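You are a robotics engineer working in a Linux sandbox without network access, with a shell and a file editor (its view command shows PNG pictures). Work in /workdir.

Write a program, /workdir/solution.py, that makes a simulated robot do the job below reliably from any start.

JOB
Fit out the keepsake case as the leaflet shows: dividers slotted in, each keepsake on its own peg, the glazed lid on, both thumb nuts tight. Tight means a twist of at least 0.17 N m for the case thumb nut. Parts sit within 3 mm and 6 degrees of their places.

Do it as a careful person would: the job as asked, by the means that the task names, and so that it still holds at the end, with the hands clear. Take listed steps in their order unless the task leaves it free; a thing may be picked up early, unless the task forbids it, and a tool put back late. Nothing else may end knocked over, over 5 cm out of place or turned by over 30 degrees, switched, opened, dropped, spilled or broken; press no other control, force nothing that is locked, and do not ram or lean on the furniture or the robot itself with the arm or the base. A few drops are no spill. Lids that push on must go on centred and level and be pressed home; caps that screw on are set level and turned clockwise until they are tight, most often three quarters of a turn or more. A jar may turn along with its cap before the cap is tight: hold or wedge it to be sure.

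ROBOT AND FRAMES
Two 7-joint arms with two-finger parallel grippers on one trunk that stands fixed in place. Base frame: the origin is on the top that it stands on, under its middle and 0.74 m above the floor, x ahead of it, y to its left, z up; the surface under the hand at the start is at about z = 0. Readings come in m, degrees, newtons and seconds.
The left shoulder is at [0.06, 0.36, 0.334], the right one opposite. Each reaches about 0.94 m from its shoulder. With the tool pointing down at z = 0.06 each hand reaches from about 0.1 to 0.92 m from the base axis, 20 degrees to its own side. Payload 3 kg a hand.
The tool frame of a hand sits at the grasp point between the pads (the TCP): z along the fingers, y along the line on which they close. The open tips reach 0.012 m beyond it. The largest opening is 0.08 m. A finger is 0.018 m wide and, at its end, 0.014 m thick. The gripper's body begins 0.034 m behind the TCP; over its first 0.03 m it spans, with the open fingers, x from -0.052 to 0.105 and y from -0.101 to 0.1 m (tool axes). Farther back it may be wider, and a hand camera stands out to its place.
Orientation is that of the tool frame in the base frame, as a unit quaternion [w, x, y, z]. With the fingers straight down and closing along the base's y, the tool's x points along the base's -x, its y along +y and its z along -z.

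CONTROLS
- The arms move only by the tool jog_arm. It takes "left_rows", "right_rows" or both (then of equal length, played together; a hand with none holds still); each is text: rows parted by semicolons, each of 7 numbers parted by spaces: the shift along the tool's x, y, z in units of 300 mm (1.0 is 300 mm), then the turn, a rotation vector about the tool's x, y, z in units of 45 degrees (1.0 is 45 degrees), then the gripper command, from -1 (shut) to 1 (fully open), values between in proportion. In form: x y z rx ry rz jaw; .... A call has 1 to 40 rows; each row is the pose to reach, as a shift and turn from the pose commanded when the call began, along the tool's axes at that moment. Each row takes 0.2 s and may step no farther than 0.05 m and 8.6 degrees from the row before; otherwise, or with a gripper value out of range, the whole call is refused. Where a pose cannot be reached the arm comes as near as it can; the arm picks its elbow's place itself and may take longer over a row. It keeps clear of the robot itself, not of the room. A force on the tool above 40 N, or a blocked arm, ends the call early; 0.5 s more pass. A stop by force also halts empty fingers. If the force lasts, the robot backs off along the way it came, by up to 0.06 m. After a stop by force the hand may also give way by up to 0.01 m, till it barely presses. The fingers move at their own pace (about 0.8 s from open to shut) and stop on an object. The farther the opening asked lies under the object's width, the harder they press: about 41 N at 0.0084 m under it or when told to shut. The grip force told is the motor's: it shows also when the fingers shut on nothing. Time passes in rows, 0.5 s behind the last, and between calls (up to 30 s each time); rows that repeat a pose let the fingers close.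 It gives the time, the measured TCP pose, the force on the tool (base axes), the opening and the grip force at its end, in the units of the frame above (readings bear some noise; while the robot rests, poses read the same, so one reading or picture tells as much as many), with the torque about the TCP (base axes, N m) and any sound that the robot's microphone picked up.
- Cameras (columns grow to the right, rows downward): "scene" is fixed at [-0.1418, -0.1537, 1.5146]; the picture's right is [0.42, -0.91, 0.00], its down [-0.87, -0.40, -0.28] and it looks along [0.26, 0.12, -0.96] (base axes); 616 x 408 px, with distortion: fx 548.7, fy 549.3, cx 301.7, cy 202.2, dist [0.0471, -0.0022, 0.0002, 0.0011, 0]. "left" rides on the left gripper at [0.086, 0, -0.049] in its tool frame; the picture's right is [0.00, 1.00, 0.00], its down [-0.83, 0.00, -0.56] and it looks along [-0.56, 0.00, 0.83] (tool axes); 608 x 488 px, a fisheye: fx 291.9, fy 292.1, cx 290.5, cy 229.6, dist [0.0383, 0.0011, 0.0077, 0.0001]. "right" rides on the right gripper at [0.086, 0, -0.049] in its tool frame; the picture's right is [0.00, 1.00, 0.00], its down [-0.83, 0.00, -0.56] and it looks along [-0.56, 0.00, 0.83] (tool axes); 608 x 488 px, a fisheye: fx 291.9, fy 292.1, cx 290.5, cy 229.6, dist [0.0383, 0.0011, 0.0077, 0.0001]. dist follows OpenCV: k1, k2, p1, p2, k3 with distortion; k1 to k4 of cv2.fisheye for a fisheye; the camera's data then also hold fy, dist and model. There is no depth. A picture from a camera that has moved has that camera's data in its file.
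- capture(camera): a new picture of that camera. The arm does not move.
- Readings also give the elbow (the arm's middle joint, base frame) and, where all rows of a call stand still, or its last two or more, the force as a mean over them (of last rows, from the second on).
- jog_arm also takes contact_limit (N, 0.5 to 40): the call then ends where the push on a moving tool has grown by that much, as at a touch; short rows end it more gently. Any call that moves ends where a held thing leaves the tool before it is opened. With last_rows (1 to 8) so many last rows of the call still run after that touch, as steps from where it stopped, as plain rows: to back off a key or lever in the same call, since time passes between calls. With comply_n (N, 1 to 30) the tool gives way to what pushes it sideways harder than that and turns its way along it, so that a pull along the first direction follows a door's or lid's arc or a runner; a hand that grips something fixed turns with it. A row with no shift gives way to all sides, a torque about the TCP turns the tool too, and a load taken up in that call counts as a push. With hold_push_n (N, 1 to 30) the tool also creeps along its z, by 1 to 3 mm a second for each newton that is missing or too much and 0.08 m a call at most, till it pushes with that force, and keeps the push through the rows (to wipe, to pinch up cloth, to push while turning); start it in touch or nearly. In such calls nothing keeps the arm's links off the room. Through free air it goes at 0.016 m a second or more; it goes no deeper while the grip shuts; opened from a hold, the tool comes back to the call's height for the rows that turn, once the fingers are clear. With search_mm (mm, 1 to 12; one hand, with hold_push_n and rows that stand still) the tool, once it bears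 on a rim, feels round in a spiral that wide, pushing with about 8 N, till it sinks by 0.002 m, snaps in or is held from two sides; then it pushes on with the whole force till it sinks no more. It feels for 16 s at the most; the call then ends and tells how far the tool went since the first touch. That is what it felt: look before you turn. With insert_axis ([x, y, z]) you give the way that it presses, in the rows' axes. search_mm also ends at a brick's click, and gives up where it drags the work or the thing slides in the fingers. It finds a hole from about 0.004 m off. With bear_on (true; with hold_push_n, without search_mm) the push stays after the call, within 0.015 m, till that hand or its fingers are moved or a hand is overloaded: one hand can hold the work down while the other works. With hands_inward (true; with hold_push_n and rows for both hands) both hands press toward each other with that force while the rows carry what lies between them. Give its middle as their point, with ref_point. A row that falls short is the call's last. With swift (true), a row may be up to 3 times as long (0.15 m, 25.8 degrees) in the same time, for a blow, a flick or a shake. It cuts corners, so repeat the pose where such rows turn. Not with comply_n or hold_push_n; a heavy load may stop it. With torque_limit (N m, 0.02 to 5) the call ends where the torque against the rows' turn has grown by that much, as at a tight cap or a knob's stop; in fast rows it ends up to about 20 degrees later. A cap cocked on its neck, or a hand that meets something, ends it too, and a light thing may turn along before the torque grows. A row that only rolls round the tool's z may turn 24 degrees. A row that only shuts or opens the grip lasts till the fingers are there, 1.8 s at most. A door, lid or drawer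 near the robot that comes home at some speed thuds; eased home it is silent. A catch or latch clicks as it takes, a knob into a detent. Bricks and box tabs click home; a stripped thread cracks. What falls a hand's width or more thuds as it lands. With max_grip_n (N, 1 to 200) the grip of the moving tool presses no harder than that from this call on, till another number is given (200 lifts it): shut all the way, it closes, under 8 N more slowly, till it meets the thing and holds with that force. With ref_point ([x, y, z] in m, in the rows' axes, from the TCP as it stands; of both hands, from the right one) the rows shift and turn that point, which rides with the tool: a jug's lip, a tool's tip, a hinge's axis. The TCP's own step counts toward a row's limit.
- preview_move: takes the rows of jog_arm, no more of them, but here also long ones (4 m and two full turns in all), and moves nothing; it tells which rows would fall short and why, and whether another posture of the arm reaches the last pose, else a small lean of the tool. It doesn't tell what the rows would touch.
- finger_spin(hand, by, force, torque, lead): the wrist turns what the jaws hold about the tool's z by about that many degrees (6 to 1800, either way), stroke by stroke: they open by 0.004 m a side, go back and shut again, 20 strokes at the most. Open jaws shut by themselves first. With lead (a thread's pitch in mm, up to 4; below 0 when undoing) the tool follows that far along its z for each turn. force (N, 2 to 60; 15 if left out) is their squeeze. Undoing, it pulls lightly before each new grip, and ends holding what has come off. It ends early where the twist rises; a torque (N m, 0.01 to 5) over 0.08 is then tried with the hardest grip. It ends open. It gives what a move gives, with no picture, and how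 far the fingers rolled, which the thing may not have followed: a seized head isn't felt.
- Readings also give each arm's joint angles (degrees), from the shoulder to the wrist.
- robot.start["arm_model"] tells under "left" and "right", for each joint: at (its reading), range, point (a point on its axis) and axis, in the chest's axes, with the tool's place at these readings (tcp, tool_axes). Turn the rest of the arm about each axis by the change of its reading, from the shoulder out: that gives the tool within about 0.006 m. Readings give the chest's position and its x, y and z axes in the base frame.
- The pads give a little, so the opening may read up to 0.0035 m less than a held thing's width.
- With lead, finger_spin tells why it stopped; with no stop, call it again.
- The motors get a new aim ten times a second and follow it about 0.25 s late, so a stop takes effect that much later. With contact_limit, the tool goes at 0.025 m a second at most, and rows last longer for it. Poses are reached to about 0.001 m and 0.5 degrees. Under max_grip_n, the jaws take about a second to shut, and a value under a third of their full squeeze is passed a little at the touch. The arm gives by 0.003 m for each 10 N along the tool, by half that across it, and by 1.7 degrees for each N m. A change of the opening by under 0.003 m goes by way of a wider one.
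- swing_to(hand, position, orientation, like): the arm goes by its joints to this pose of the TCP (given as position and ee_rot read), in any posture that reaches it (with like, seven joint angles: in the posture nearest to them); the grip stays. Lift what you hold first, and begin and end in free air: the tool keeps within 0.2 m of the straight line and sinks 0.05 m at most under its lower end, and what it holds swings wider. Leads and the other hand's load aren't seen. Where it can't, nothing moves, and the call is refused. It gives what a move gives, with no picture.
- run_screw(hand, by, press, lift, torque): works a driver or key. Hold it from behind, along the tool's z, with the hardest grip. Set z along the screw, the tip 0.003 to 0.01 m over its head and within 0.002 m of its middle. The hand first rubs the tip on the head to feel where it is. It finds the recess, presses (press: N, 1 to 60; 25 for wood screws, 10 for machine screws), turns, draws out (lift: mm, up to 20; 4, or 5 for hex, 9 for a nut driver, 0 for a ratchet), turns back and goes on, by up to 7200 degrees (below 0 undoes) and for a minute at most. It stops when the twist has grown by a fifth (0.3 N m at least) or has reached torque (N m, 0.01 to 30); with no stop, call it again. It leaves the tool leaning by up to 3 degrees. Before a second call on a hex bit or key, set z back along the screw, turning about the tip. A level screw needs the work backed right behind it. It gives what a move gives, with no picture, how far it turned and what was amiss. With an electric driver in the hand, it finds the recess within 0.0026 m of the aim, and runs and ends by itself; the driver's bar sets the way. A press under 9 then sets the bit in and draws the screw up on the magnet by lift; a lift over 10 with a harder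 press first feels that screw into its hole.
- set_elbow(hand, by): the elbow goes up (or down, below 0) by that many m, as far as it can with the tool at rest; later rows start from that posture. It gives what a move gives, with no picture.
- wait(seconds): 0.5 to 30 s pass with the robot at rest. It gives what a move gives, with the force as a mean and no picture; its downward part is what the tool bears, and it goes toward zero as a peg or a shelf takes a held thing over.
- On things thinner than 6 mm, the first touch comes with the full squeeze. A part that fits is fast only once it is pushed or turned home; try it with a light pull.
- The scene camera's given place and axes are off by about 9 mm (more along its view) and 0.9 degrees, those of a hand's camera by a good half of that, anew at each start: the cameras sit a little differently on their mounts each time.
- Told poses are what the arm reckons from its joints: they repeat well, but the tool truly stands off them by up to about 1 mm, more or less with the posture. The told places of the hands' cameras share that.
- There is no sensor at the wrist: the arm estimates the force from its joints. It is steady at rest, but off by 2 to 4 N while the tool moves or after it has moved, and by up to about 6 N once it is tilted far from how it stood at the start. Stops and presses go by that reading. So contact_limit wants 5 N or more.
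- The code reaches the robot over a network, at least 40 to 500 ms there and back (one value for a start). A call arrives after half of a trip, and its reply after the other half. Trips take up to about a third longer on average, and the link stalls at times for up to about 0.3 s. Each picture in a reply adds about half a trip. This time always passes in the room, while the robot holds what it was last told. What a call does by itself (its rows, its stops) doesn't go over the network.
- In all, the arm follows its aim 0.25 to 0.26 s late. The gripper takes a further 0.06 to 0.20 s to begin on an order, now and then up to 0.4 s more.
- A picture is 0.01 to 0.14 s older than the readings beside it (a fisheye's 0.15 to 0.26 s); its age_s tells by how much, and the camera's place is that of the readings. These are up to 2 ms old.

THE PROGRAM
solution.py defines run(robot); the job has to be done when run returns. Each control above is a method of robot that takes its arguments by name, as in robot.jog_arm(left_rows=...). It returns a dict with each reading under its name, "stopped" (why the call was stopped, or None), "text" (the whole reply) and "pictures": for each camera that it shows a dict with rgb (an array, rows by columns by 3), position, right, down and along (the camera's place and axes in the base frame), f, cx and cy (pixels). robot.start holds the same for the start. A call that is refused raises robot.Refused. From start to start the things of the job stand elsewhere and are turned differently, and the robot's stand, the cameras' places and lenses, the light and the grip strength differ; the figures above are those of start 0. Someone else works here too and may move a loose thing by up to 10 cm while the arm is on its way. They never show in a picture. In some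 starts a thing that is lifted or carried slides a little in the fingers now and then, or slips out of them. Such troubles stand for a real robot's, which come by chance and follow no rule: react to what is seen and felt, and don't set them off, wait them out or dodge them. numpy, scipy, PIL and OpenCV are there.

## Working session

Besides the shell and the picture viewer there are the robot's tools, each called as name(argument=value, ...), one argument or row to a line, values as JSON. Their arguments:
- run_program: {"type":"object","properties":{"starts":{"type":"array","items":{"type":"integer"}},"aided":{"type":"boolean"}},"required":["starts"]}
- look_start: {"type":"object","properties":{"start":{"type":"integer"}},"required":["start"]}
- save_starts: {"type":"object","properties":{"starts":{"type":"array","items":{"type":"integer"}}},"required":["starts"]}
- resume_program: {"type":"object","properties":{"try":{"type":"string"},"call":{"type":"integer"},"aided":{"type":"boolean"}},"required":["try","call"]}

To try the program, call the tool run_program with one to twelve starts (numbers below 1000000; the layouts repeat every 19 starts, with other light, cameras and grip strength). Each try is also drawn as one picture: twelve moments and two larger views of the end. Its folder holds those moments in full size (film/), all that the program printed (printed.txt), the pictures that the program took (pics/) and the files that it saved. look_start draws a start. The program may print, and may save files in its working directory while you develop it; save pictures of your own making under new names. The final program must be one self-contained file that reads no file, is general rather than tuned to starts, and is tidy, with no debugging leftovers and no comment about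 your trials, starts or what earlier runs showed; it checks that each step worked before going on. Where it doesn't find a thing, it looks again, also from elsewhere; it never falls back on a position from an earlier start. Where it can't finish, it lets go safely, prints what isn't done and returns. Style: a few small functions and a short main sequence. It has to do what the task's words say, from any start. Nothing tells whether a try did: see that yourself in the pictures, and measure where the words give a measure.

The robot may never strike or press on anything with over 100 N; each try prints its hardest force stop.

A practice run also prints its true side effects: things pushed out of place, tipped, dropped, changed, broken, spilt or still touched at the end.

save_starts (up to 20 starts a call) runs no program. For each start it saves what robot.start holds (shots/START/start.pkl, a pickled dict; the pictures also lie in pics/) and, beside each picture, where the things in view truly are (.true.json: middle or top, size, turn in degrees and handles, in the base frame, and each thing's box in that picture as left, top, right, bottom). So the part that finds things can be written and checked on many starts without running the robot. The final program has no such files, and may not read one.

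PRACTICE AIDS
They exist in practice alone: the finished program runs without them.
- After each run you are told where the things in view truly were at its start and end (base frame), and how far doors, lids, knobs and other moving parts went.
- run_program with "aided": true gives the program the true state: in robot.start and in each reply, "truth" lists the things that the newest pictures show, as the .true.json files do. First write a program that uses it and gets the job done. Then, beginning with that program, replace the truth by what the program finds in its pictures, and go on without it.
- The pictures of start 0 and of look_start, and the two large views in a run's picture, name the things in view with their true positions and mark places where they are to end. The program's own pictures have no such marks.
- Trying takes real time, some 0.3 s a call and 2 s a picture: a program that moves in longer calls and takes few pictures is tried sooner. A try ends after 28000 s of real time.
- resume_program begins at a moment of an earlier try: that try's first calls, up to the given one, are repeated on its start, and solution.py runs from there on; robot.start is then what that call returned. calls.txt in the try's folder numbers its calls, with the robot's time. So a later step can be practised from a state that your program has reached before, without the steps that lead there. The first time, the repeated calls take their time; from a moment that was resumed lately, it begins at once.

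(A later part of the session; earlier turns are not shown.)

```bash
cd /workdir/dev; cat p3_find.py p4_arm.py
```

```text
# ---------------------------------------------------------------- finding things by their paint

PAINTS = {
    "mat": [(105, 116, 119)],
    "pale wood": [(180, 157, 125), (128, 113, 92)],
    "cork": [(170, 134, 91), (115, 85, 52)],
    "brass": [(140, 112, 48), (190, 187, 125)],
    "brown": [(66, 48, 37)],
    "black": [(36, 37, 39), (70, 73, 80)],
    "white": [(172, 171, 167)],
    "red": [(130, 43, 42), (168, 100, 96), (172, 140, 135)],
    "blue": [(80, 123, 163)],
    "violet": [(139, 112, 158)],
}
GRID = 0.004
TABLE = np.stack(np.meshgrid(np.arange(-0.04, 0.76, GRID), np.arange(-0.5, 0.74, GRID), indexing="ij"), axis=-1)
Find = namedtuple("Find", "gain share pose")


def tone(rgb):
    """Brightness, redness and blueness, in units of how much they vary on one paint."""
    return np.log(np.float32(rgb) + 10) @ np.float32([[1.1, 20, 0], [1.1, -20, -20], [1.1, 0, 20]])


def balanced(image):
    """The picture's tones, freed of the light and colour cast that show on the mat and the table."""
    tones = tone(cv2.GaussianBlur(image, (0, 0), 0.8))
    off = tones[::8, ::8, None] - tone([PAINTS["mat"][0], PAINTS["pale wood"][0]])
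    cast = 0 * off[:, :, 0]
    for leeway in (2.0, 1.3, 1.0):
        weights = np.exp(-0.6 * np.sum(((off - cast[:, :, None]) / [leeway, 1, 1]) ** 2, axis=-1, keepdims=True))
        sums = [gaussian_filter(each.sum(2), (5, 5, 0)) + 0.2 * each.mean((0, 1, 2)) for each in (weights * off, weights)]
        cast = sums[0] / (sums[1] + 1e-9)
    return tones - cv2.resize(np.float32(cast), tones.shape[1::-1])


class Sight:
    """How much each pixel of a view speaks for each paint rather than for bare ground, from -1 to 1."""

    def __init__(self, view, known, mat=None):
        self.view, tones = view, balanced(view.image)
        odds = np.stack([sum((1 + np.sum((tones - shade) ** 2, axis=-1) / 8) ** -6 for shade in tone(shades))
                         for shades in PAINTS.values()], axis=-1)
        odds /= odds.sum(-1, keepdims=True)
        self.votes = np.float16(odds - odds[..., :2].sum(-1, keepdims=True))
        self.votes[..., :2] += odds[..., :2]
        self.open = np.ones(tones.shape[:2], np.uint8)
        if mat is not None:
            outline = apply(mat, SPOKES / np.abs(SPOKES).max(1, keepdims=True) * (MAT.halves[0] - 5 * MM) + MAT_Z * UP)
            on_mat = cv2.fillPoly(0 * self.open, [np.int32(view.project(outline))], 1)
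            self.votes[..., 1] *= on_mat
        for shape, pose in known:
            self.cover(shape, pose)

    def cover(self, shape, pose):
        """Silence the pixels that a known thing takes up."""
        pixels = self.view.project(apply(pose, shape.skin()))
        pixels = pixels[np.linalg.norm(pixels - self.view.centre, axis=1) < 1.4 * self.view.focal[0]]
        if len(pixels):
            cv2.fillConvexPoly(self.open, cv2.convexHull(np.int32(pixels.round())), 0)

    def vote(self, points, paints):
        """The votes for paints at points, and whether there are any."""
        column, row = np.moveaxis(np.clip(self.view.project(points) + 0.5, 0, np.array(self.open.shape[::-1]) - 1).astype(int), -1, 0)
        return self.votes[row, column, paints] * self.open[row, column], self.open[row, column]


class Kind:
    """A shape with its coats, each (paint, from which height in mm), and the poses in which it may rest."""

    def __init__(self, name, shape, *coats, hold=0.0, waist=0.0, handles=(), gap=None, force=20, entry=7.5):
        self.name, self.shape, self.coats = name, shape, coats
        self.hold, self.waist, self.entry = hold * MM, waist * MM, entry * MM
        self.handles, self.force = np.array(handles) * MM, force
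        self.gap = gap * MM if gap else 2 * shape.radius + 0.014
        self.round = isinstance(shape, Turned)
        self.middle = frame(z=shape.height / 2)

    @cached_property
    def surface(self):
        """Points spread evenly over the surface, their normals and their paints."""
        skin, step = self.shape.skin(), MM if self.round else 2 * MM
        axes = [np.arange(low - 1.7 * step, high + 2 * step, step) for low, high in zip(skin.min(0), skin.max(0))]
        points = np.stack(np.meshgrid(*axes, indexing="ij"), axis=-1)
        distance = self.shape.distance(points)
        slope = np.stack(np.gradient(distance, step), axis=-1)
        depth = distance / (np.linalg.norm(slope, axis=-1) + 1e-9)
        near = np.argwhere(np.abs(depth) < step / 2)
        picked = tuple(near[np.random.default_rng(0).choice(len(near), 300, replace=False)].T)
        normals = unit(slope[picked])
        points = points[picked] - depth[picked][:, None] * normals
        paints, starts = zip(*self.coats)
        coat = np.searchsorted(starts[1:], points[:, 2] / MM)
        return points, normals, np.array([list(PAINTS).index(paint) for paint in paints])[coat]


def likeness(kind, poses, sights):
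    """For poses near each other: the net share of a thing's surface that shows its paint, and its share of what is seen."""
    points, normals, paints = kind.surface
    turns = poses[:, :3, :3].transpose(0, 2, 1)
    points, normals = points @ turns + poses[:, None, :3, 3], normals @ turns
    gain, area, looks = np.zeros(len(poses)), 0, 1
    for sight in sights:
        seen = sight.view.sees(points[0])
        if seen.any():
            facing = np.maximum(0, np.sum(unit(sight.view.camera[:3, 3] - poses[:, None, :3, 3]) * normals[:, seen], axis=-1))
            votes, counted = sight.vote(points[:, seen], paints[seen])
            gain += np.sum(facing * votes, axis=1)
            area += np.sum(facing * counted, axis=1)
            looks += counted[0].sum() / len(seen)
    return gain / (looks * len(paints)), gain / (area + 0.03 * len(paints))


def settled(kind, poses, ground):
    """Poses let down until they touch the ground."""
    skin = kind.shape.skin() if kind.round else kind.surface[0]
    points = skin @ poses[:, :3, :3].transpose(0, 2, 1) + poses[:, None, :3, 3]
    poses[:, 2, 3] -= np.min(points[..., 2] - ground(points), axis=1)
    return poses


def climb(kind, seeds, sights, ground, turns):
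    """The best pose near the seeds, by keeping the best of ever smaller random changes."""
    chance, poses = np.random.default_rng(0), np.array(seeds)
    for spread in np.geomspace(1, 0.15, 8):
        tries = poses[chance.integers(len(poses), size=100)] @ kind.middle
        change = Rotation.from_rotvec(chance.normal(size=(100, 3)) * turns * spread, degrees=True)
        tries[:, :3, :3] = change.as_matrix() @ tries[:, :3, :3]
        tries[:, :2, 3] += chance.normal(size=(100, 2)) * 5 * MM * spread
        poses = settled(kind, np.concatenate([poses, tries @ inverse(kind.middle)]), ground)
        gain, share = likeness(kind, poses, sights)
        best = np.argsort(-gain)[:6]
        found, poses = Find(gain[best[0]], share[best[0]], poses[best[0]]), poses[best]
    return found


def rough_poses(kind, spot, sights, ground):
    """The ways in which a thing may rest with its middle at about spot; the first is upright."""
    def tipped(yaws, pitch):
        return [frame(*spot[:3, 3], yaw, pitch) @ inverse(kind.middle) for yaw in yaws]

    if not kind.round:
        return [climb(kind, [spot @ inverse(kind.middle)], sights, ground, (0.5, 0.5, 3))]
    found = [climb(kind, tipped([0], 0), sights, ground, 0)]
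    if found[0].share > -0.25:
        spot = found[0].pose @ kind.middle
        found.append(climb(kind, tipped(range(0, 360, 20), 92), sights, ground, (3, 3, 12)))
        found.append(climb(kind, tipped([heading(found[1].pose, 2) + 180], 92), sights, ground, (3, 3, 8)))
        found.append(climb(kind, tipped([0], 180), sights, ground, 0))
        if np.ptp(ground(spot[:3, 3] + 0.016 * SPOKES)) > 0:
            found.append(climb(kind, tipped(range(0, 360, 20), 25), sights, ground, (6, 6, 12)))
    return found


def likely_spots(kind, sights):
    """Frames for a thing's middle where the table, seen from above, shows its paints in its outline; best first."""
    height = kind.shape.height / 2 if kind.round else kind.shape.height - 3 * MM
    points = np.dstack([TABLE, np.full(TABLE.shape[:2], MAT_Z + height)])
    paints = {list(PAINTS).index(paint) for paint, _ in kind.coats if paint != "pale wood" or not kind.round}
    total, looks = 0, 1
    for sight in sights:
        seen = sight.view.sees(points)
        votes, counted = zip(*(sight.vote(points, paint) for paint in paints))
        total, looks = total + seen * np.max(votes, axis=0), looks + seen * counted[0]
    half = int(np.linalg.norm(kind.shape.skin(), axis=1).max() / GRID) + 6
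    patch = np.dstack([*np.mgrid[-half:half + 1, -half:half + 1] * GRID, np.full((2 * half + 1,) * 2, height)])
    yaws, fits = [0] if kind.round else range(-180, 0, 3), []
    for yaw in yaws:
        distance = kind.shape.distance(apply(frame(yaw=-yaw), patch))
        inside, around = distance < 3 * MM, (distance > 0.012) & (distance < 0.022)
        fits.append(cv2.filter2D(np.float32(total / looks), -1, inside / inside.sum() - around / around.sum()))
    best = np.max(fits, axis=0)
    for peak in sorted(zip(*np.nonzero(best == cv2.dilate(best, np.ones((9, 9))))), key=lambda peak: -best[peak]):
        yield frame(*TABLE[peak], MAT_Z + kind.shape.height / 2, yaws[np.argmax([each[peak] for each in fits])])


def sharpen(kind, pose, views, in_front):
    """A resting thing's pose, fitted to its edges."""
    if not kind.round:
        return fit(kind.shape, pose, views, (4, 3, 1), (1, 1, 1.5), in_front=in_front)
    if lean(pose) < 1:
        return fit(kind.shape, frame(*pose[:3, 3]), views, (2.5, 2.5, 0.7), (0.1, 0.1, 0.01), in_front=in_front)
    return fit(kind.shape, unspun(pose), views, 2, (4, 4, 0.01), in_front=in_front, about=kind.shape.height / 2)


def examine(kind, spot, sights, ground, in_front):
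    """The pose near spot that paint and edges bear out best, with its merit; no pose if there is none."""
    best, rough = (0, None), rough_poses(kind, spot, sights, ground)
    for each in rough:
        if each.share > 0.15 and each.gain > 0.6 * max(other.gain for other in rough):
            sharp = sharpen(kind, each.pose, [sight.view for sight in sights], in_front)
            merit = np.sqrt(each.gain) * sharp.support ** 2 * (1.2 if each is rough[0] else 1)
            if merit > best[0] and sharp.support > 0.45:
                best = merit, sharp.pose
    return best


KINDS = {kind.name: kind for kind in [
    Kind("case", CASE, ("black", 0), ("white", 7.5), ("black", 8.5), gap=80),
    Kind("mat", MAT, ("mat", 0), gap=80),
    Kind("long divider", LONG_DIVIDER, ("pale wood", 0), hold=26, handles=[(0, 0), (-31, 0), (31, 0)], gap=24, force=200, entry=41),
    Kind("short divider", SHORT_DIVIDER, ("pale wood", 0), hold=26, handles=[(-20, 0), (20, 0)], gap=24, force=200, entry=41),
    Kind("lid", LID, ("cork", 0), hold=17.5, handles=[(0, -66), (0, 66)], gap=36, force=200, entry=24),
    Kind("urchin shell", SHAPES["urchin shell"], ("violet", 0), hold=22, waist=10),
    Kind("pine cone", SHAPES["pine cone"], ("brown", 0), hold=25, waist=20),
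    Kind("thread reel", SHAPES["thread reel"], ("pale wood", 0), ("red", 3), hold=33, waist=24),
    Kind("table bell", SHAPES["table bell"], ("brass", 0), hold=33, waist=24),
    Kind("bottle cork", SHAPES["bottle cork"], ("cork", 0), hold=33, waist=24),
    Kind("chess pawn", SHAPES["chess pawn"], ("black", 0), hold=32, waist=25),
    Kind("toy lighthouse", SHAPES["toy lighthouse"], ("white", 0), ("red", 7), ("white", 12), ("black", 27.1), ("red", 31.5), hold=31, waist=23),
    Kind("painted egg", SHAPES["painted egg"], ("blue", 0), hold=26, waist=18),
    Kind("thumb nut", SHAPES["thumb nut"], ("brass", 0), hold=15.5, waist=5, force=40, entry=8),
]}


# ---------------------------------------------------------------- arms

OPEN = 0.08
SLACK = np.array([0.5 * MM] * 3 + [0.3] * 3)


def rows_between(stances, step, turn):
    """Stances along straight lines through the given ones, no farther apart than step and turn."""
    rows = []
    for start, end in itertools.pairwise(np.array(stances, float)):
        count = np.ceil(max(np.linalg.norm((end - start)[:3]) / step, np.abs(end - start)[3:].sum() / turn) - 1e-6)
        rows.extend(np.linspace(start, end, int(count) + 1)[1:])
    return rows or [stances[-1]]


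def raised(stance, by):
    return stance + [0, 0, by, 0, 0, 0]


class Arm:
    """One arm. Its measured stance (at) stays within SLACK of the one last asked for (aim)."""

    def __init__(self, robot, side):
        self.robot, self.side = robot, side
        self.sign = 1 if side == "left" else -1
        self.shoulder = np.array(robot.start["arm_model"][side]["point"][0][:2])
        self.gap, self.mount = OPEN, None
        self.read(robot.start)
        self.aim = self.at

    def read(self, reply):
        w, *xyz = reply[self.side + "_ee_rot"]
        self.tool = frame(*reply[self.side + "_position"])
        self.tool[:3, :3] = Rotation.from_quat([*xyz, w]).as_matrix()
        self.at = self.stance(self.tool)
        self.opening = reply[self.side + "_opening"]
        return reply

    def polar(self, point):
        x, y = point[:2] - self.shoulder
        return np.array([np.hypot(x, y), np.degrees(np.arctan2(y, x))])

    def easy_yaw(self, point):
        """The yaw at which the wrist is in the middle of its range."""
        return self.polar(point)[1] - 45 * self.sign

    def stance(self, tool):
        return stance_of(tool, self.easy_yaw(tool[:3, 3]))

    def strain(self, stance):
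        """A cost for how near a stance is to the limits of reach and of the wrist."""
        wrist = apply(tool_frame(stance), [0, 0, -0.21])
        radius, twist = self.polar(wrist)[0], abs(stance[3] - self.easy_yaw(stance))
        if twist > 152 or not 0.24 < radius < 0.82:
            return np.inf
        return (twist / 110) ** 4 + 30 * max(0, 0.32 - radius, radius - 0.7)

    def text(self, rows):
        moves = [inverse(tool_frame(self.aim)) @ tool_frame(row) for row in rows]
        numbers = [(*move[:3, 3] / 0.3, *Rotation.from_matrix(move[:3, :3]).as_rotvec(degrees=True) / 45,
                    2 * self.gap / OPEN - 1) for move in moves]
        return {self.side + "_rows": "; ".join(" ".join(f"{value:.6f}" for value in row) for row in numbers)}

    def jog(self, rows, **options):
        """Play rows; tells whether they all ran."""
        for first in range(0, len(rows), 40):
            chunk = rows[first:first + 40]
            stopped = self.read(self.robot.jog_arm(**self.text(chunk), **options))["stopped"]
            astray = np.any(np.abs(self.at - chunk[-1]) > 16 * SLACK)
            self.aim = self.at if stopped or astray else chunk[-1]
            if "left the tool" in str(stopped):
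                raise Trouble("it slipped out of the fingers")
            if stopped or astray:
                return False
        return True

    def move(self, *stances, step=0.04, turn=8.0, **options):
        """Go in straight lines through free air."""
        if not self.jog(rows_between([self.aim, *stances], step, turn), **options):
            raise Trouble(f"the {self.side} hand did not get through")
        self.aim = self.at + np.clip(self.aim - self.at, -SLACK, SLACK)

    def arc(self, start, end):
        """Stances from start to end that swing round the shoulder."""
        ends = [np.r_[self.polar(stance), stance[2:]] for stance in (start, end)]
        count = int(np.linalg.norm((end - start)[:3]) / 0.038) + 2
        return [np.r_[self.shoulder + apply(frame(yaw=azimuth), [radius, 0, 0])[:2], rest]
                for radius, azimuth, *rest in np.linspace(*ends, count)]

    def reaches(self, stances):
        rows = rows_between([self.aim, *stances], 0.04, 12)
        rows = [rows[index] for index in np.unique(np.linspace(0, len(rows) - 1, 40).round().astype(int))]
        return "every row is in reach" in self.robot.preview_move(**self.text(rows))

    def grip(self, gap, force=200):
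        self.gap = float(np.clip(gap, 0, OPEN))
        self.jog([self.aim] * 3, max_grip_n=force)

    def lower(self, stance, step, limit):
        """Feel down to stance; tells how much higher the hand stays."""
        self.jog(rows_between([self.aim, raised(stance, -2 * MM)], step, 8), contact_limit=limit)
        return self.at[2] - stance[2]

    def look(self):
        self.read(self.robot.wait(seconds=0.5))
        picture = self.robot.capture(camera=self.side)["pictures"][self.side]
        return View(picture, self.opening, np.eye(4) if self.mount is None else self.mount)
```

```bash
cd /workdir/dev; cat p5_bench.py p6_survey.py
```

```text
# ---------------------------------------------------------------- the bench and the room on it

HAND_BODY = np.vstack([Block(box).skin(spacing * MM) for *box, spacing in [
    (0, 0, 26, 202, -35, -34, 5), (0, 0, 48, 202, -105, -45, 12), (19, 0, 142, 36, -40, -39, 6),
    (26, 0, 158, 36, -100, -55, 12), (0, 0, 110, 110, -260, -105, 25)]])
Move = namedtuple("Move", "cost arm stances plan")


def hand_points(gap):
    fingers = [(x, side * (gap / 2 + out * finger_thickness(z)), z) for z in np.linspace(-0.033, 0.012, 16)
               for x in (-0.009, 0, 0.009) for side in (-1, 1) for out in (0, 0.5, 1)]
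    return np.vstack([fingers, HAND_BODY])


class Thing:
    """A loose thing with its seat in the case; its pose is None while nobody knows where it is."""

    def __init__(self, name, seat=None):
        self.name, self.kind, self.shape, self.seat = name, KINDS[name], KINDS[name].shape, seat
        self.pose, self.seated = None, False


class Bench:
    """Both arms and all that stands on the table. One arm works at a time; the other is parked."""

    def __init__(self, robot, parts):
        self.robot, self.parts = robot, parts
        self.arms = [Arm(robot, "left"), Arm(robot, "right")]
        self.case, self.mat = Thing("case"), None
        self.fixtures = [(MAST, frame()), *[(ARM_BASE, frame(*arm.shoulder)) for arm in self.arms]]
        self.load, self.in_hand, self.width = None, None, 0.0
        self.unsure = False

    def place_case(self, pose):
        self.case.pose = level(pose, MAT_Z)
        for part in self.parts:
            if part.seated:
                part.pose = self.case.pose @ part.seat

    def outfit(self):
        """The case with the dividers and the lid that it has so far."""
        return Assembly((CASE, frame()), *[(part.shape, part.seat) for part in self.parts if part.seated and not part.kind.round])

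    def obstacles(self, without=None):
        things = [thing for thing in (self.case, *self.parts) if thing.pose is not None]
        studs = [] if self.case.pose is None else [(STUDS, self.case.pose)]
        return self.fixtures + studs + [(thing.shape, thing.pose) for thing in things if thing not in (without, self.load)]

    def in_front(self, of):
        """What may hide a part of a thing."""
        return self.obstacles(of) + [(MAT, self.mat @ frame(z=-MM))]

    def ground(self, points):
        """The height of the mat or the table under points."""
        if self.mat is None:
            return MAT_Z
        return MAT_Z * np.all(np.abs(apply(inverse(self.mat), points)[..., :2]) < MAT.halves[0, :2], axis=-1)

    def clearance(self, points, without=None):
        return np.min([shape.distance(apply(inverse(pose), points)) for shape, pose in self.obstacles(without)], axis=0)

    def room(self, points, without=None):
        """How far points stay from all that stands about; below zero if they touch it or the ground."""
        if np.any(points[:, 2] < self.ground(points) + 0.4 * MM):
            return -1.0
        return self.clearance(points, without).min()

    def cramp(self, tools, gap, without=None):
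        """A cost for how tight it gets for the hand at these tool frames."""
        points = hand_points(gap)
        room = self.room(np.vstack([apply(tool, points) for tool in tools]), without)
        return 4 * np.exp(-room / 0.006) if room > MM else np.inf

    def route(self, arm, stance):
        """The lowest roomy way for the hand and its load to go up, over, and down to stance."""
        points = hand_points(arm.gap)[::2]
        if self.load:
            points = np.vstack([points, apply(self.in_hand, self.load.shape.skin()[::3])])
        ways = []
        for height, turn_first in itertools.product((0.12, 0.16, 0.22, 0.29, 0.36), (None, True, False)):
            start, end = (raised(at, max(0, height - at[2])) for at in (arm.aim, stance))
            bend = start if turn_first is None else np.r_[start[:3], end[3:]] if turn_first else np.r_[end[:3], start[3:]]
            way = arm.arc(start, bend) + arm.arc(bend, end)
            passed = np.vstack([apply(tool_frame(row), points) for row in rows_between(way, 0.05, 15)])
            ways.append((self.room(passed), way + [stance]))
            if ways[-1][0] > 0.012:
                break
        return max(ways, key=lambda way: way[0])[1]

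    def travel(self, stance):
        self.arm.move(*self.route(self.arm, stance))

    def park(self):
        self.travel(np.array([0.40, 0.55 * self.arm.sign, 0.38, 0, 0, 0]))

    def use(self, arm):
        if arm is not self.arm:
            self.park()
            self.arm = arm

    def choose(self, options, arms=None, gap=None):
        """Of options (cost, tool frames to pass, plan), go to the start of the best one that an arm can do.

        arms gives each arm that may be used a cost; without it, the working arm goes on.
        """
        moves = []
        for (cost, tools, plan), (arm, extra) in itertools.product(options, (arms or {self.arm: 0}).items()):
            stances = [arm.stance(tool) for tool in tools]
            strain = max(arm.strain(stance) for stance in stances)
            moves.append(Move(cost + extra + strain + 0.7 * (arm is not self.arm), arm, stances, plan))
        for move in sorted((move for move in moves if move.cost < 50), key=lambda move: move.cost)[:30]:
            self.use(move.arm)
            move.arm.gap = gap or move.arm.gap
            route = self.route(move.arm, move.stances[0])
            if move.arm.reaches(route + move.stances):
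                move.arm.move(*route)
                return move
        raise Trouble("no hand finds room to get there")


# ---------------------------------------------------------------- looking round

LOOKOUTS = [
    {"left": [(0.48, 0.45, 0.30, 0, 30), (0.45, 0.15, 0.30, 0, 25), (0.30, 0.0, 0.30, -10, 35)],
     "right": [(0.52, -0.15, 0.30, 0, 25), (0.30, -0.08, 0.30, 10, 35), (0.30, 0.12, 0.30, 10, 35)]},
    {"left": [(0.40, 0.55, 0.24, 30, 25), (0.62, 0.48, 0.24, 0, 15), (0.42, 0.22, 0.22, -30, 25), (0.20, 0.08, 0.22, -80, 15)],
     "right": [(0.64, -0.28, 0.22, 0, 15), (0.40, -0.30, 0.22, 0, 25), (0.42, 0.0, 0.22, 30, 25), (0.20, -0.08, 0.22, 80, 15)]},
]


def look_from(bench, stances):
    views = []
    for stance in stances:
        try:
            bench.choose([(0, [tool_frame(stance)], None)], gap=OPEN)
            views.append(bench.arm.look())
        except Trouble as trouble:
            print("No look from there:", trouble)
    return views


def search(bench, thing, sights):
    """Look for a thing all over the table; its pose becomes None if it is not to be seen."""
    kind, thing.pose = thing.kind, None
    free = (spot for spot in likely_spots(kind, sights) if not kind.round or bench.room(spot[None, :3, 3]) > 4 * MM)
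    found = [examine(kind, spot, sights, bench.ground, bench.obstacles()) for spot in itertools.islice(free, 4)]
    thing.pose = max(found, key=lambda each: each[0])[1]


def calibrate(bench, views):
    """Learn how the working arm's camera sits on its mount, from pictures of the case."""
    arm = bench.arm
    case = bench.case.pose
    if case is None:
        sights = [Sight(view, bench.fixtures) for view in views]
        rough = [rough_poses(KINDS["case"], spot, sights, bench.ground)[0] for spot in itertools.islice(likely_spots(KINDS["case"], sights), 3)]
        case = level(max(rough, key=lambda each: each.gain).pose, MAT_Z)
    (x, y), side = case[:2, 3], -arm.sign
    stances = [(x + 0.04, y, 0.2, 0, 15), (x + 0.01, y, 0.12, 0, 10), (x, y + side * 0.045, 0.125, side * 90),
               (x, y - side * 0.045, 0.125, -side * 70)]
    arm.mount, case = fit_mount(look_from(bench, stances), case)
    bench.place_case(case @ frame(yaw=180 * (np.sin(np.radians(heading(case))) > 0)))
    for view in views:
        view.camera = view.told @ arm.mount


def find_mat(bench, views):
    """Find the mat, and with it the leaflet that stands behind it."""
    kind, sights = KINDS["mat"], [Sight(view, bench.obstacles()) for view in views]
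    rough, = rough_poses(kind, next(likely_spots(kind, sights)), sights, lambda points: 0)
    bench.mat = fit(MAT, level(rough.pose, 0), views, (8, 8, 0.1), (0.01, 0.01, 2), (12, 4, 1), bench.obstacles()).pose
    bench.fixtures.append((LEAFLET, frame(*bench.mat[:2, 3], 0, wrap(heading(bench.mat), 180)) @ frame(0.1855, 0, 0.005, 0, 30)))


def make_out(bench, views):
    """Find the case and all parts that are not yet in it."""
    if bench.mat is None:
        find_mat(bench, views)
    case = fit(bench.outfit(), bench.case.pose, views, (3, 3, 0.5), (0.1, 0.1, 1))
    if case.support < 0.5:
        search(bench, bench.case, [Sight(view, bench.fixtures, bench.mat) for view in views])
        case = case._replace(pose=case.pose if bench.case.pose is None else bench.case.pose)
    bench.place_case(case.pose)
    loose = sorted((part for part in bench.parts if not part.seated), key=lambda part: part.kind.round)
    for part in loose:
        part.pose = None
    sights = [Sight(view, bench.obstacles(), bench.mat) for view in views]
    for part in loose:
        search(bench, part, sights)
        for sight in sights if part.pose is not None else ():
            sight.cover(part.shape, part.pose)


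def survey(bench):
    """Look over the table with both hands, and again from elsewhere while something is missing."""
    views = []
    for lookouts in LOOKOUTS:
        for arm in sorted(bench.arms, key=lambda arm: arm is not bench.arm):
            bench.use(arm)
            seen = look_from(bench, lookouts[arm.side])
            if arm.mount is None:
                calibrate(bench, seen)
            views += seen
        make_out(bench, views)
        if all(part.pose is not None for part in bench.parts):
            return


def note_holders(bench):
    """The dividers stand in little blocks that stay behind."""
    for part in bench.parts:
        if "divider" in part.name and part.pose is not None:
            bench.fixtures += [(HOLDER, part.pose @ frame(side * 0.72 * part.shape.halves[0, 0])) for side in (-1, 1)]
```

```bash
cd /workdir/dev; cat p7_steps.py
```

```text
# ---------------------------------------------------------------- taking a part

APPROACH = 0.11


def upright_grips(kind):
    """Tool frames, in the part's frame, from which it can go straight into the case."""
    if kind.round:
        return [frame(z=kind.hold, yaw=yaw) @ FINGERS_DOWN for yaw in range(0, 360, 15)]
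    return [frame(x, y, kind.hold, yaw) @ FINGERS_DOWN for x, y in kind.handles for yaw in (0, 180)]


def slanted_grips(kind):
    """Tool frames for a keepsake or nut that lies on its side or stands in a tight place."""
    choices = itertools.product(range(0, 360, 30), range(-175, 180, 5), (3 * MM, 7 * MM))
    return [frame(z=kind.waist, yaw=yaw, pitch=slant) @ FINGERS_DOWN @ frame(z=-back) for yaw, slant, back in choices]


def set_down_pose(kind, in_hand):
    """The cost and the tool frame for setting a held thing down at the origin: standing if can be, else lying."""
    best, hand, skin = (np.inf, None), hand_points(kind.gap), apply(in_hand, kind.shape.skin())
    for pitch in range(-45, 66, 3):
        tool = tool_frame([0, 0, 0, 0, pitch])
        points, tilt = apply(tool, skin), lean(tool @ in_hand)
        tool = frame(*-points.mean(0)[:2], -points[:, 2].min()) @ tool
        cost = abs(pitch) / 50 + (tilt / 6 if tilt < 13 else 6 + abs(tilt - 90) / 10)
        if cost < best[0] and apply(tool, hand)[:, 2].min() > 3 * MM:
            best = cost, tool
    return best


def grip_options(bench, part, grips, upright):
    for grip in grips:
        tool = part.pose @ grip
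        _, pitch, roll = stance_of(tool)[3:]
        if -40 < pitch < 60 and abs(roll) < 12:
            tools = [tool @ frame(z=-back) for back in (APPROACH, 0.06, 0.04, 0.02, 0)]
            cost = bench.cramp(tools, part.kind.gap, part) + abs(pitch) / 50 + abs(roll) / 6
            if cost < np.inf:
                sight = np.linspace(apply(part.pose, 5 * MM * UP), (tool @ CAMERA_MOUNT)[:3, 3], 30)
                cost += 2 * (bench.room(sight, part) < 6 * MM) + (0 if upright else set_down_pose(part.kind, inverse(grip))[0])
                yield cost, tools[::4], grip


def approach(bench, part):
    """Bring a hand to a short way from the part. Returns its grip, and whether that lets it put the part in."""
    seat = bench.case.pose @ part.seat
    far = {arm: min(8, arm.strain(np.r_[seat[:3, 3], arm.easy_yaw(seat[:3, 3]), 0, 0])) for arm in bench.arms}
    try:
        move = bench.choose(grip_options(bench, part, upright_grips(part.kind), True), far, part.kind.gap)
        return move.plan, far[move.arm] < 8
    except Trouble:
        if not part.kind.round:
            raise
    options = grip_options(bench, part, slanted_grips(part.kind), False)
    return bench.choose(options, dict.fromkeys(bench.arms, 0), part.kind.gap).plan, False


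def check_bench(bench, view):
    """Notice things that are no longer where they were."""
    sight = Sight(view, bench.fixtures + [(CASE, bench.case.pose)], bench.mat)
    for part in bench.parts:
        if not part.seated and part.pose is not None and likeness(part.kind, part.pose[None], [sight])[1] < -0.45:
            part.pose = None
            raise Trouble(f"the {part.name} is no longer where it was")
    return sight


def close_look(bench, part):
    """Look at the part from where the hand is and find anew how it rests."""
    sight = check_bench(bench, bench.arm.look())
    part.pose = examine(part.kind, part.pose @ part.kind.middle, [sight], bench.ground, bench.in_front(part))[1]
    if part.pose is None:
        raise Trouble("it is not where it was")
    return sight.view


def close_in(bench, part, grip, views):
    """Bring the fingers round the part, keeping it in sight."""
    arm = bench.arm
    for back, options in ((0.04, {}), (0, {"contact_limit": 10})):
        arm.move(arm.stance(part.pose @ grip @ frame(z=-back)), step=0.02, **options)
        views.append(arm.look())
        pose = sharpen(part.kind, part.pose, views, bench.in_front(part)).pose
        if fit(part.shape, pose, views[-1:], 0.5, 0.2, (1,), bench.in_front(part)).support < 0.4:
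            part.pose = None
            raise Trouble("it is not where it was")
        part.pose = tidied(part, pose, part.pose)


def tidied(part, pose, before):
    """A round thing's pose with the turn about its own axis that it had before."""
    return pose @ frame(yaw=heading(inverse(pose) @ before)) if part.kind.round else pose


def take(bench, part):
    """Grip and lift a part. Tells whether it can go into the case in this grip."""
    for _ in range(3):
        before = part.pose = unspun(part.pose) if part.kind.round and lean(part.pose) > 1 else part.pose
        grip, direct = approach(bench, part)
        view = close_look(bench, part)
        part.pose = tidied(part, part.pose, before)
        if np.all(apart(before @ part.kind.middle, part.pose @ part.kind.middle) < (5 * MM, 8)):
            break
    else:
        raise Trouble("the pictures disagree on how it rests")
    arm = bench.arm
    close_in(bench, part, grip, [view])
    in_hand = inverse(arm.tool) @ part.pose
    arm.grip(0, part.kind.force)
    arm.grip(0, part.kind.force)
    bench.load, part.pose = part, None
    bench.in_hand = frame(y=-(in_hand @ grip)[1, 3]) @ in_hand
    bench.width = arm.opening
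    if part.kind.round and arm.opening < 4 * MM:
        raise Trouble("the fingers shut on nothing")
    arm.move(raised(arm.aim, 0.02), step=0.005)
    return direct


# ---------------------------------------------------------------- putting it down or in

def look_at_load(bench):
    """Find how the load sits in the fingers; returns the view."""
    view, kind = bench.arm.look(), bench.load.kind
    shift, turn = (1.5, (4, 4, 0.01)) if kind.round else ((1.5, 0.7, 1.5), (2, 1, 0.5))
    found = fit(kind.shape, view.tool @ bench.in_hand, [view], shift, turn, (10, 4, 1), about=inverse(bench.in_hand)[2, 3])
    if found.support < 0.45:
        raise Trouble("it does not show in the fingers as it should")
    bench.in_hand = inverse(view.tool) @ found.pose
    return view


def let_go(bench):
    """Open the fingers a little and draw them back."""
    arm = bench.arm
    arm.grip(arm.opening + (3.5 * MM if bench.load and bench.load.kind.round else 0.012))
    bench.load = None
    for back, step in ((0.02, 0.005), (0.045, 0.02)):
        arm.move(arm.stance(tool_frame(arm.aim) @ frame(z=-back)), step=step)


def free_spots(bench, count=10):
    """Flat places on the mat with the most room about them."""
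    spots = np.array([(x, y, 0.02) for x in np.arange(0.2, 0.5, 0.02) for y in np.arange(-0.24, 0.4, 0.02)])
    spots = spots[np.ptp(bench.ground(spots[:, None] + 0.035 * SPOKES), axis=1) == 0]
    merit = np.minimum(bench.clearance(spots), 0.08) - 0.1 * np.abs(spots[:, 1])
    return [frame(x, y, bench.ground(np.array([x, y, 0]))) for x, y, _ in spots[np.argsort(-merit)[:count * 4:4]]]


def set_down(bench):
    """Put the load on a free spot, upright if the grip allows, to take it anew."""
    part, arm = bench.load, bench.arm
    tool = set_down_pose(part.kind, bench.in_hand)[1]
    options = []
    for spot, yaw in itertools.product(free_spots(bench), range(0, 360, 30)):
        down = spot @ frame(yaw=yaw) @ tool
        tools = [frame(z=0.04) @ down, down, down @ frame(z=-0.065)]
        room = bench.clearance(apply(down @ bench.in_hand, part.shape.skin())).min()
        options.append((bench.cramp(tools, part.kind.gap) + (np.inf if room < 0.01 else 0), tools, None))
    stance = bench.choose(options).stances[1]
    arm.move(raised(stance, 8 * MM), step=0.015)
    arm.lower(raised(stance, -MM), MM, 6)
    pose = arm.tool @ bench.in_hand
    let_go(bench)
    part.pose = pose if lean(pose) > 20 else level(pose, bench.ground(pose[:3, 3]))


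def seat_options(bench, part):
    """Ways to hold the part in its seat, by the room that they leave for the fingers."""
    kind, hand = part.kind, hand_points(bench.arm.opening + 3.5 * MM)
    unturned = frame(yaw=-heading(FINGERS_DOWN @ bench.in_hand)) if kind.round else np.eye(4)
    leans = (0, -3, 3, -5, 5, -7, 7) if kind.round and kind.hold < 0.028 and kind.shape.height > 0.02 else (0,)
    for yaw, roll in itertools.product(range(0, 360, 15) if kind.round else (0, 180), leans):
        seat = part.seat @ frame(z=0.009 * np.radians(abs(roll)), yaw=yaw, roll=roll) @ unturned
        tool = bench.case.pose @ seat @ inverse(bench.in_hand)
        room = bench.room(apply(tool, hand))
        if room > -3 * MM:
            yield 1.5 * max(0, 4 - room / MM) + abs(roll) / 10, [frame(z=hover(kind)) @ tool, tool], seat


def hover(kind):
    """How high over its seat a part waits while the hand takes aim."""
    return kind.entry + (0.042 if kind.round and kind.shape.height > 0.02 else 0.009)


def take_aim(bench, part):
    """Hover over the seat and look at both the part and the case; returns the stance that seats it."""
    arm = bench.arm
    for _ in range(3):
        before = bench.in_hand
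        seat = bench.choose(seat_options(bench, part)).plan
        view = look_at_load(bench)
        hiding = [(part.shape, view.tool @ bench.in_hand)] + [(each.shape, each.pose) for each in bench.parts if each.seated and each.kind.round]
        case = fit(bench.outfit(), bench.case.pose, [view], (2.5, 2.5, 0.7), (0.15, 0.15, 0.7), in_front=hiding)
        if case.support < 0.5:
            raise Trouble("the case is not where it was")
        bench.place_case(case.pose)
        if np.all(apart(before, bench.in_hand) < (4 * MM, 6)):
            break
    return arm.stance(case.pose @ seat @ inverse(bench.in_hand) @ inverse(view.tool) @ arm.tool)


def insert(bench, part):
    """Lower the part into its seat; where it catches, lift it, take aim again and try a little to one side."""
    arm, kind = bench.arm, part.kind
    for attempt in range(9):
        goal = take_aim(bench, part)
        aside = max(0, attempt - 1) ** 0.5 * (1.2 * MM if kind.round else 0.45 * MM)
        goal[:2] += aside * SPOKES[attempt * 23 % 60, :2]
        arm.move(raised(goal, kind.entry + 4 * MM), step=0.01)
        left = arm.lower(goal, MM, 7) if kind.round else arm.lower(goal, 1.4 * MM, 12)
        if left < (kind.entry + 2 * MM if part.name == "thumb nut" else 5 * MM if kind.round else 2.5 * MM):
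            return
        arm.move(raised(goal, hover(kind)), step=0.005)
    raise Trouble("it does not go in")


def check_seat(bench, part):
    """Look whether the part sits in its seat."""
    arm = bench.arm
    arm.grip(0.05)
    view, seat = arm.look(), bench.case.pose @ part.seat
    found = fit(part.shape, seat, [view], 1, (1.5, 1.5, 0.01) if part.kind.round else 0.3, (4, 1), bench.obstacles(part))
    if found.support < 0.4 or np.any(apart(seat, found.pose) > (3 * MM, 6)):
        raise Trouble("it does not sit in its place")
    part.seated, part.pose = True, seat


# ---------------------------------------------------------------- the thumb nuts

TWIST = 0.26


def tighten(bench, part):
    """Spin the nut down its stud until the twist is reached."""
    arm, seat = bench.arm, bench.case.pose @ part.seat
    nut, bench.load = arm.tool @ bench.in_hand, None
    for by in (360, 1080, 1080, 1080, 1080):
        reply = arm.read(bench.robot.finger_spin(hand=arm.side, by=by, force=20, torque=TWIST, lead=1.0))
        arm.aim, arm.gap = arm.at, arm.opening
        guess = frame(*arm.at[:2], max(seat[2, 3], nut[2, 3] - reply["fingers rolled"] / 360 * MM))
        found = fit(part.shape, guess, [arm.look()], (1.5, 1.5, 1), (0.1, 0.1, 0.01))
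        if found.support < 0.5:
            raise Trouble("it did not take the thread")
        nut = found.pose
        if reply["fingers rolled"] < by - 1 and nut[2, 3] < seat[2, 3] + 2 * MM:
            bench.place_case(frame(*(nut - seat)[:3, 3]) @ bench.case.pose)
            return
        arm.move(np.r_[nut[:2, 3], nut[2, 3] + part.kind.hold, arm.aim[3], 0, 0])
    raise Trouble("it does not come tight")


# ---------------------------------------------------------------- the job

def leaflet_parts():
    """The parts in the leaflet's order, with their seats; the case's x runs to the right, its y to the back."""
    keepsakes = ["urchin shell", "pine cone", "thread reel", "table bell",
                 "bottle cork", "chess pawn", "toy lighthouse", "painted egg"]
    return [Thing("long divider", frame(z=FLOOR)),
            *[Thing("short divider", frame(x, 0, FLOOR, 90)) for x in (-CELL, CELL, 0)],
            *[Thing(name, frame((n % 4 - 1.5) * CELL, (0.5 - n // 4) * CELL, FLOOR)) for n, name in enumerate(keepsakes)],
            Thing("lid", frame(z=RIM)),
            *[Thing("thumb nut", frame(x, 0, RIM + LID_HEIGHT)) for x in (STUD_X, -STUD_X)]]


def free_hand(bench):
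    """After trouble: set down what the hand still holds, and back away."""
    arm = bench.arm
    arm.read(bench.robot.wait(seconds=0.5))
    if bench.load and arm.opening > max(0.6 * bench.width, 0.8 * MM):
        try:
            arm.move(raised(arm.aim, 0.03), step=0.005)
            return set_down(bench)
        except Trouble as trouble:
            print("It could not be set down:", trouble)
    try:
        let_go(bench)
    except Trouble as trouble:
        print("The hand could not back away:", trouble)


def install(bench, part):
    """Get one part into its place, looking for it again and trying anew after any trouble."""
    for _ in range(8):
        try:
            if part.pose is None or bench.unsure:
                survey(bench)
                bench.unsure = False
            if part.pose is None:
                raise Trouble("it is nowhere to be seen")
            if not take(bench, part):
                look_at_load(bench)
                set_down(bench)
                continue
            insert(bench, part)
            if part.name == "thumb nut":
                tighten(bench, part)
            let_go(bench)
            return check_seat(bench, part)
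        except Trouble as trouble:
            print(f"{part.name}: {trouble}")
            bench.unsure = True
            free_hand(bench)
    raise Trouble(f"the {part.name} could not be put in its place")


def run(robot):
    bench = Bench(robot, leaflet_parts())
    try:
        for bench.arm in bench.arms:
            bench.arm.move(raised(bench.arm.aim, max(0, 0.37 - bench.arm.aim[2])))
            bench.park()
        survey(bench)
        note_holders(bench)
        for part in bench.parts:
            install(bench, part)
        bench.park()
        print("The case is fitted out.")
    except (Trouble, robot.Refused) as trouble:
        print(f"Stopped: {trouble}. Not done:", ", ".join(part.name for part in bench.parts if not part.seated))
```

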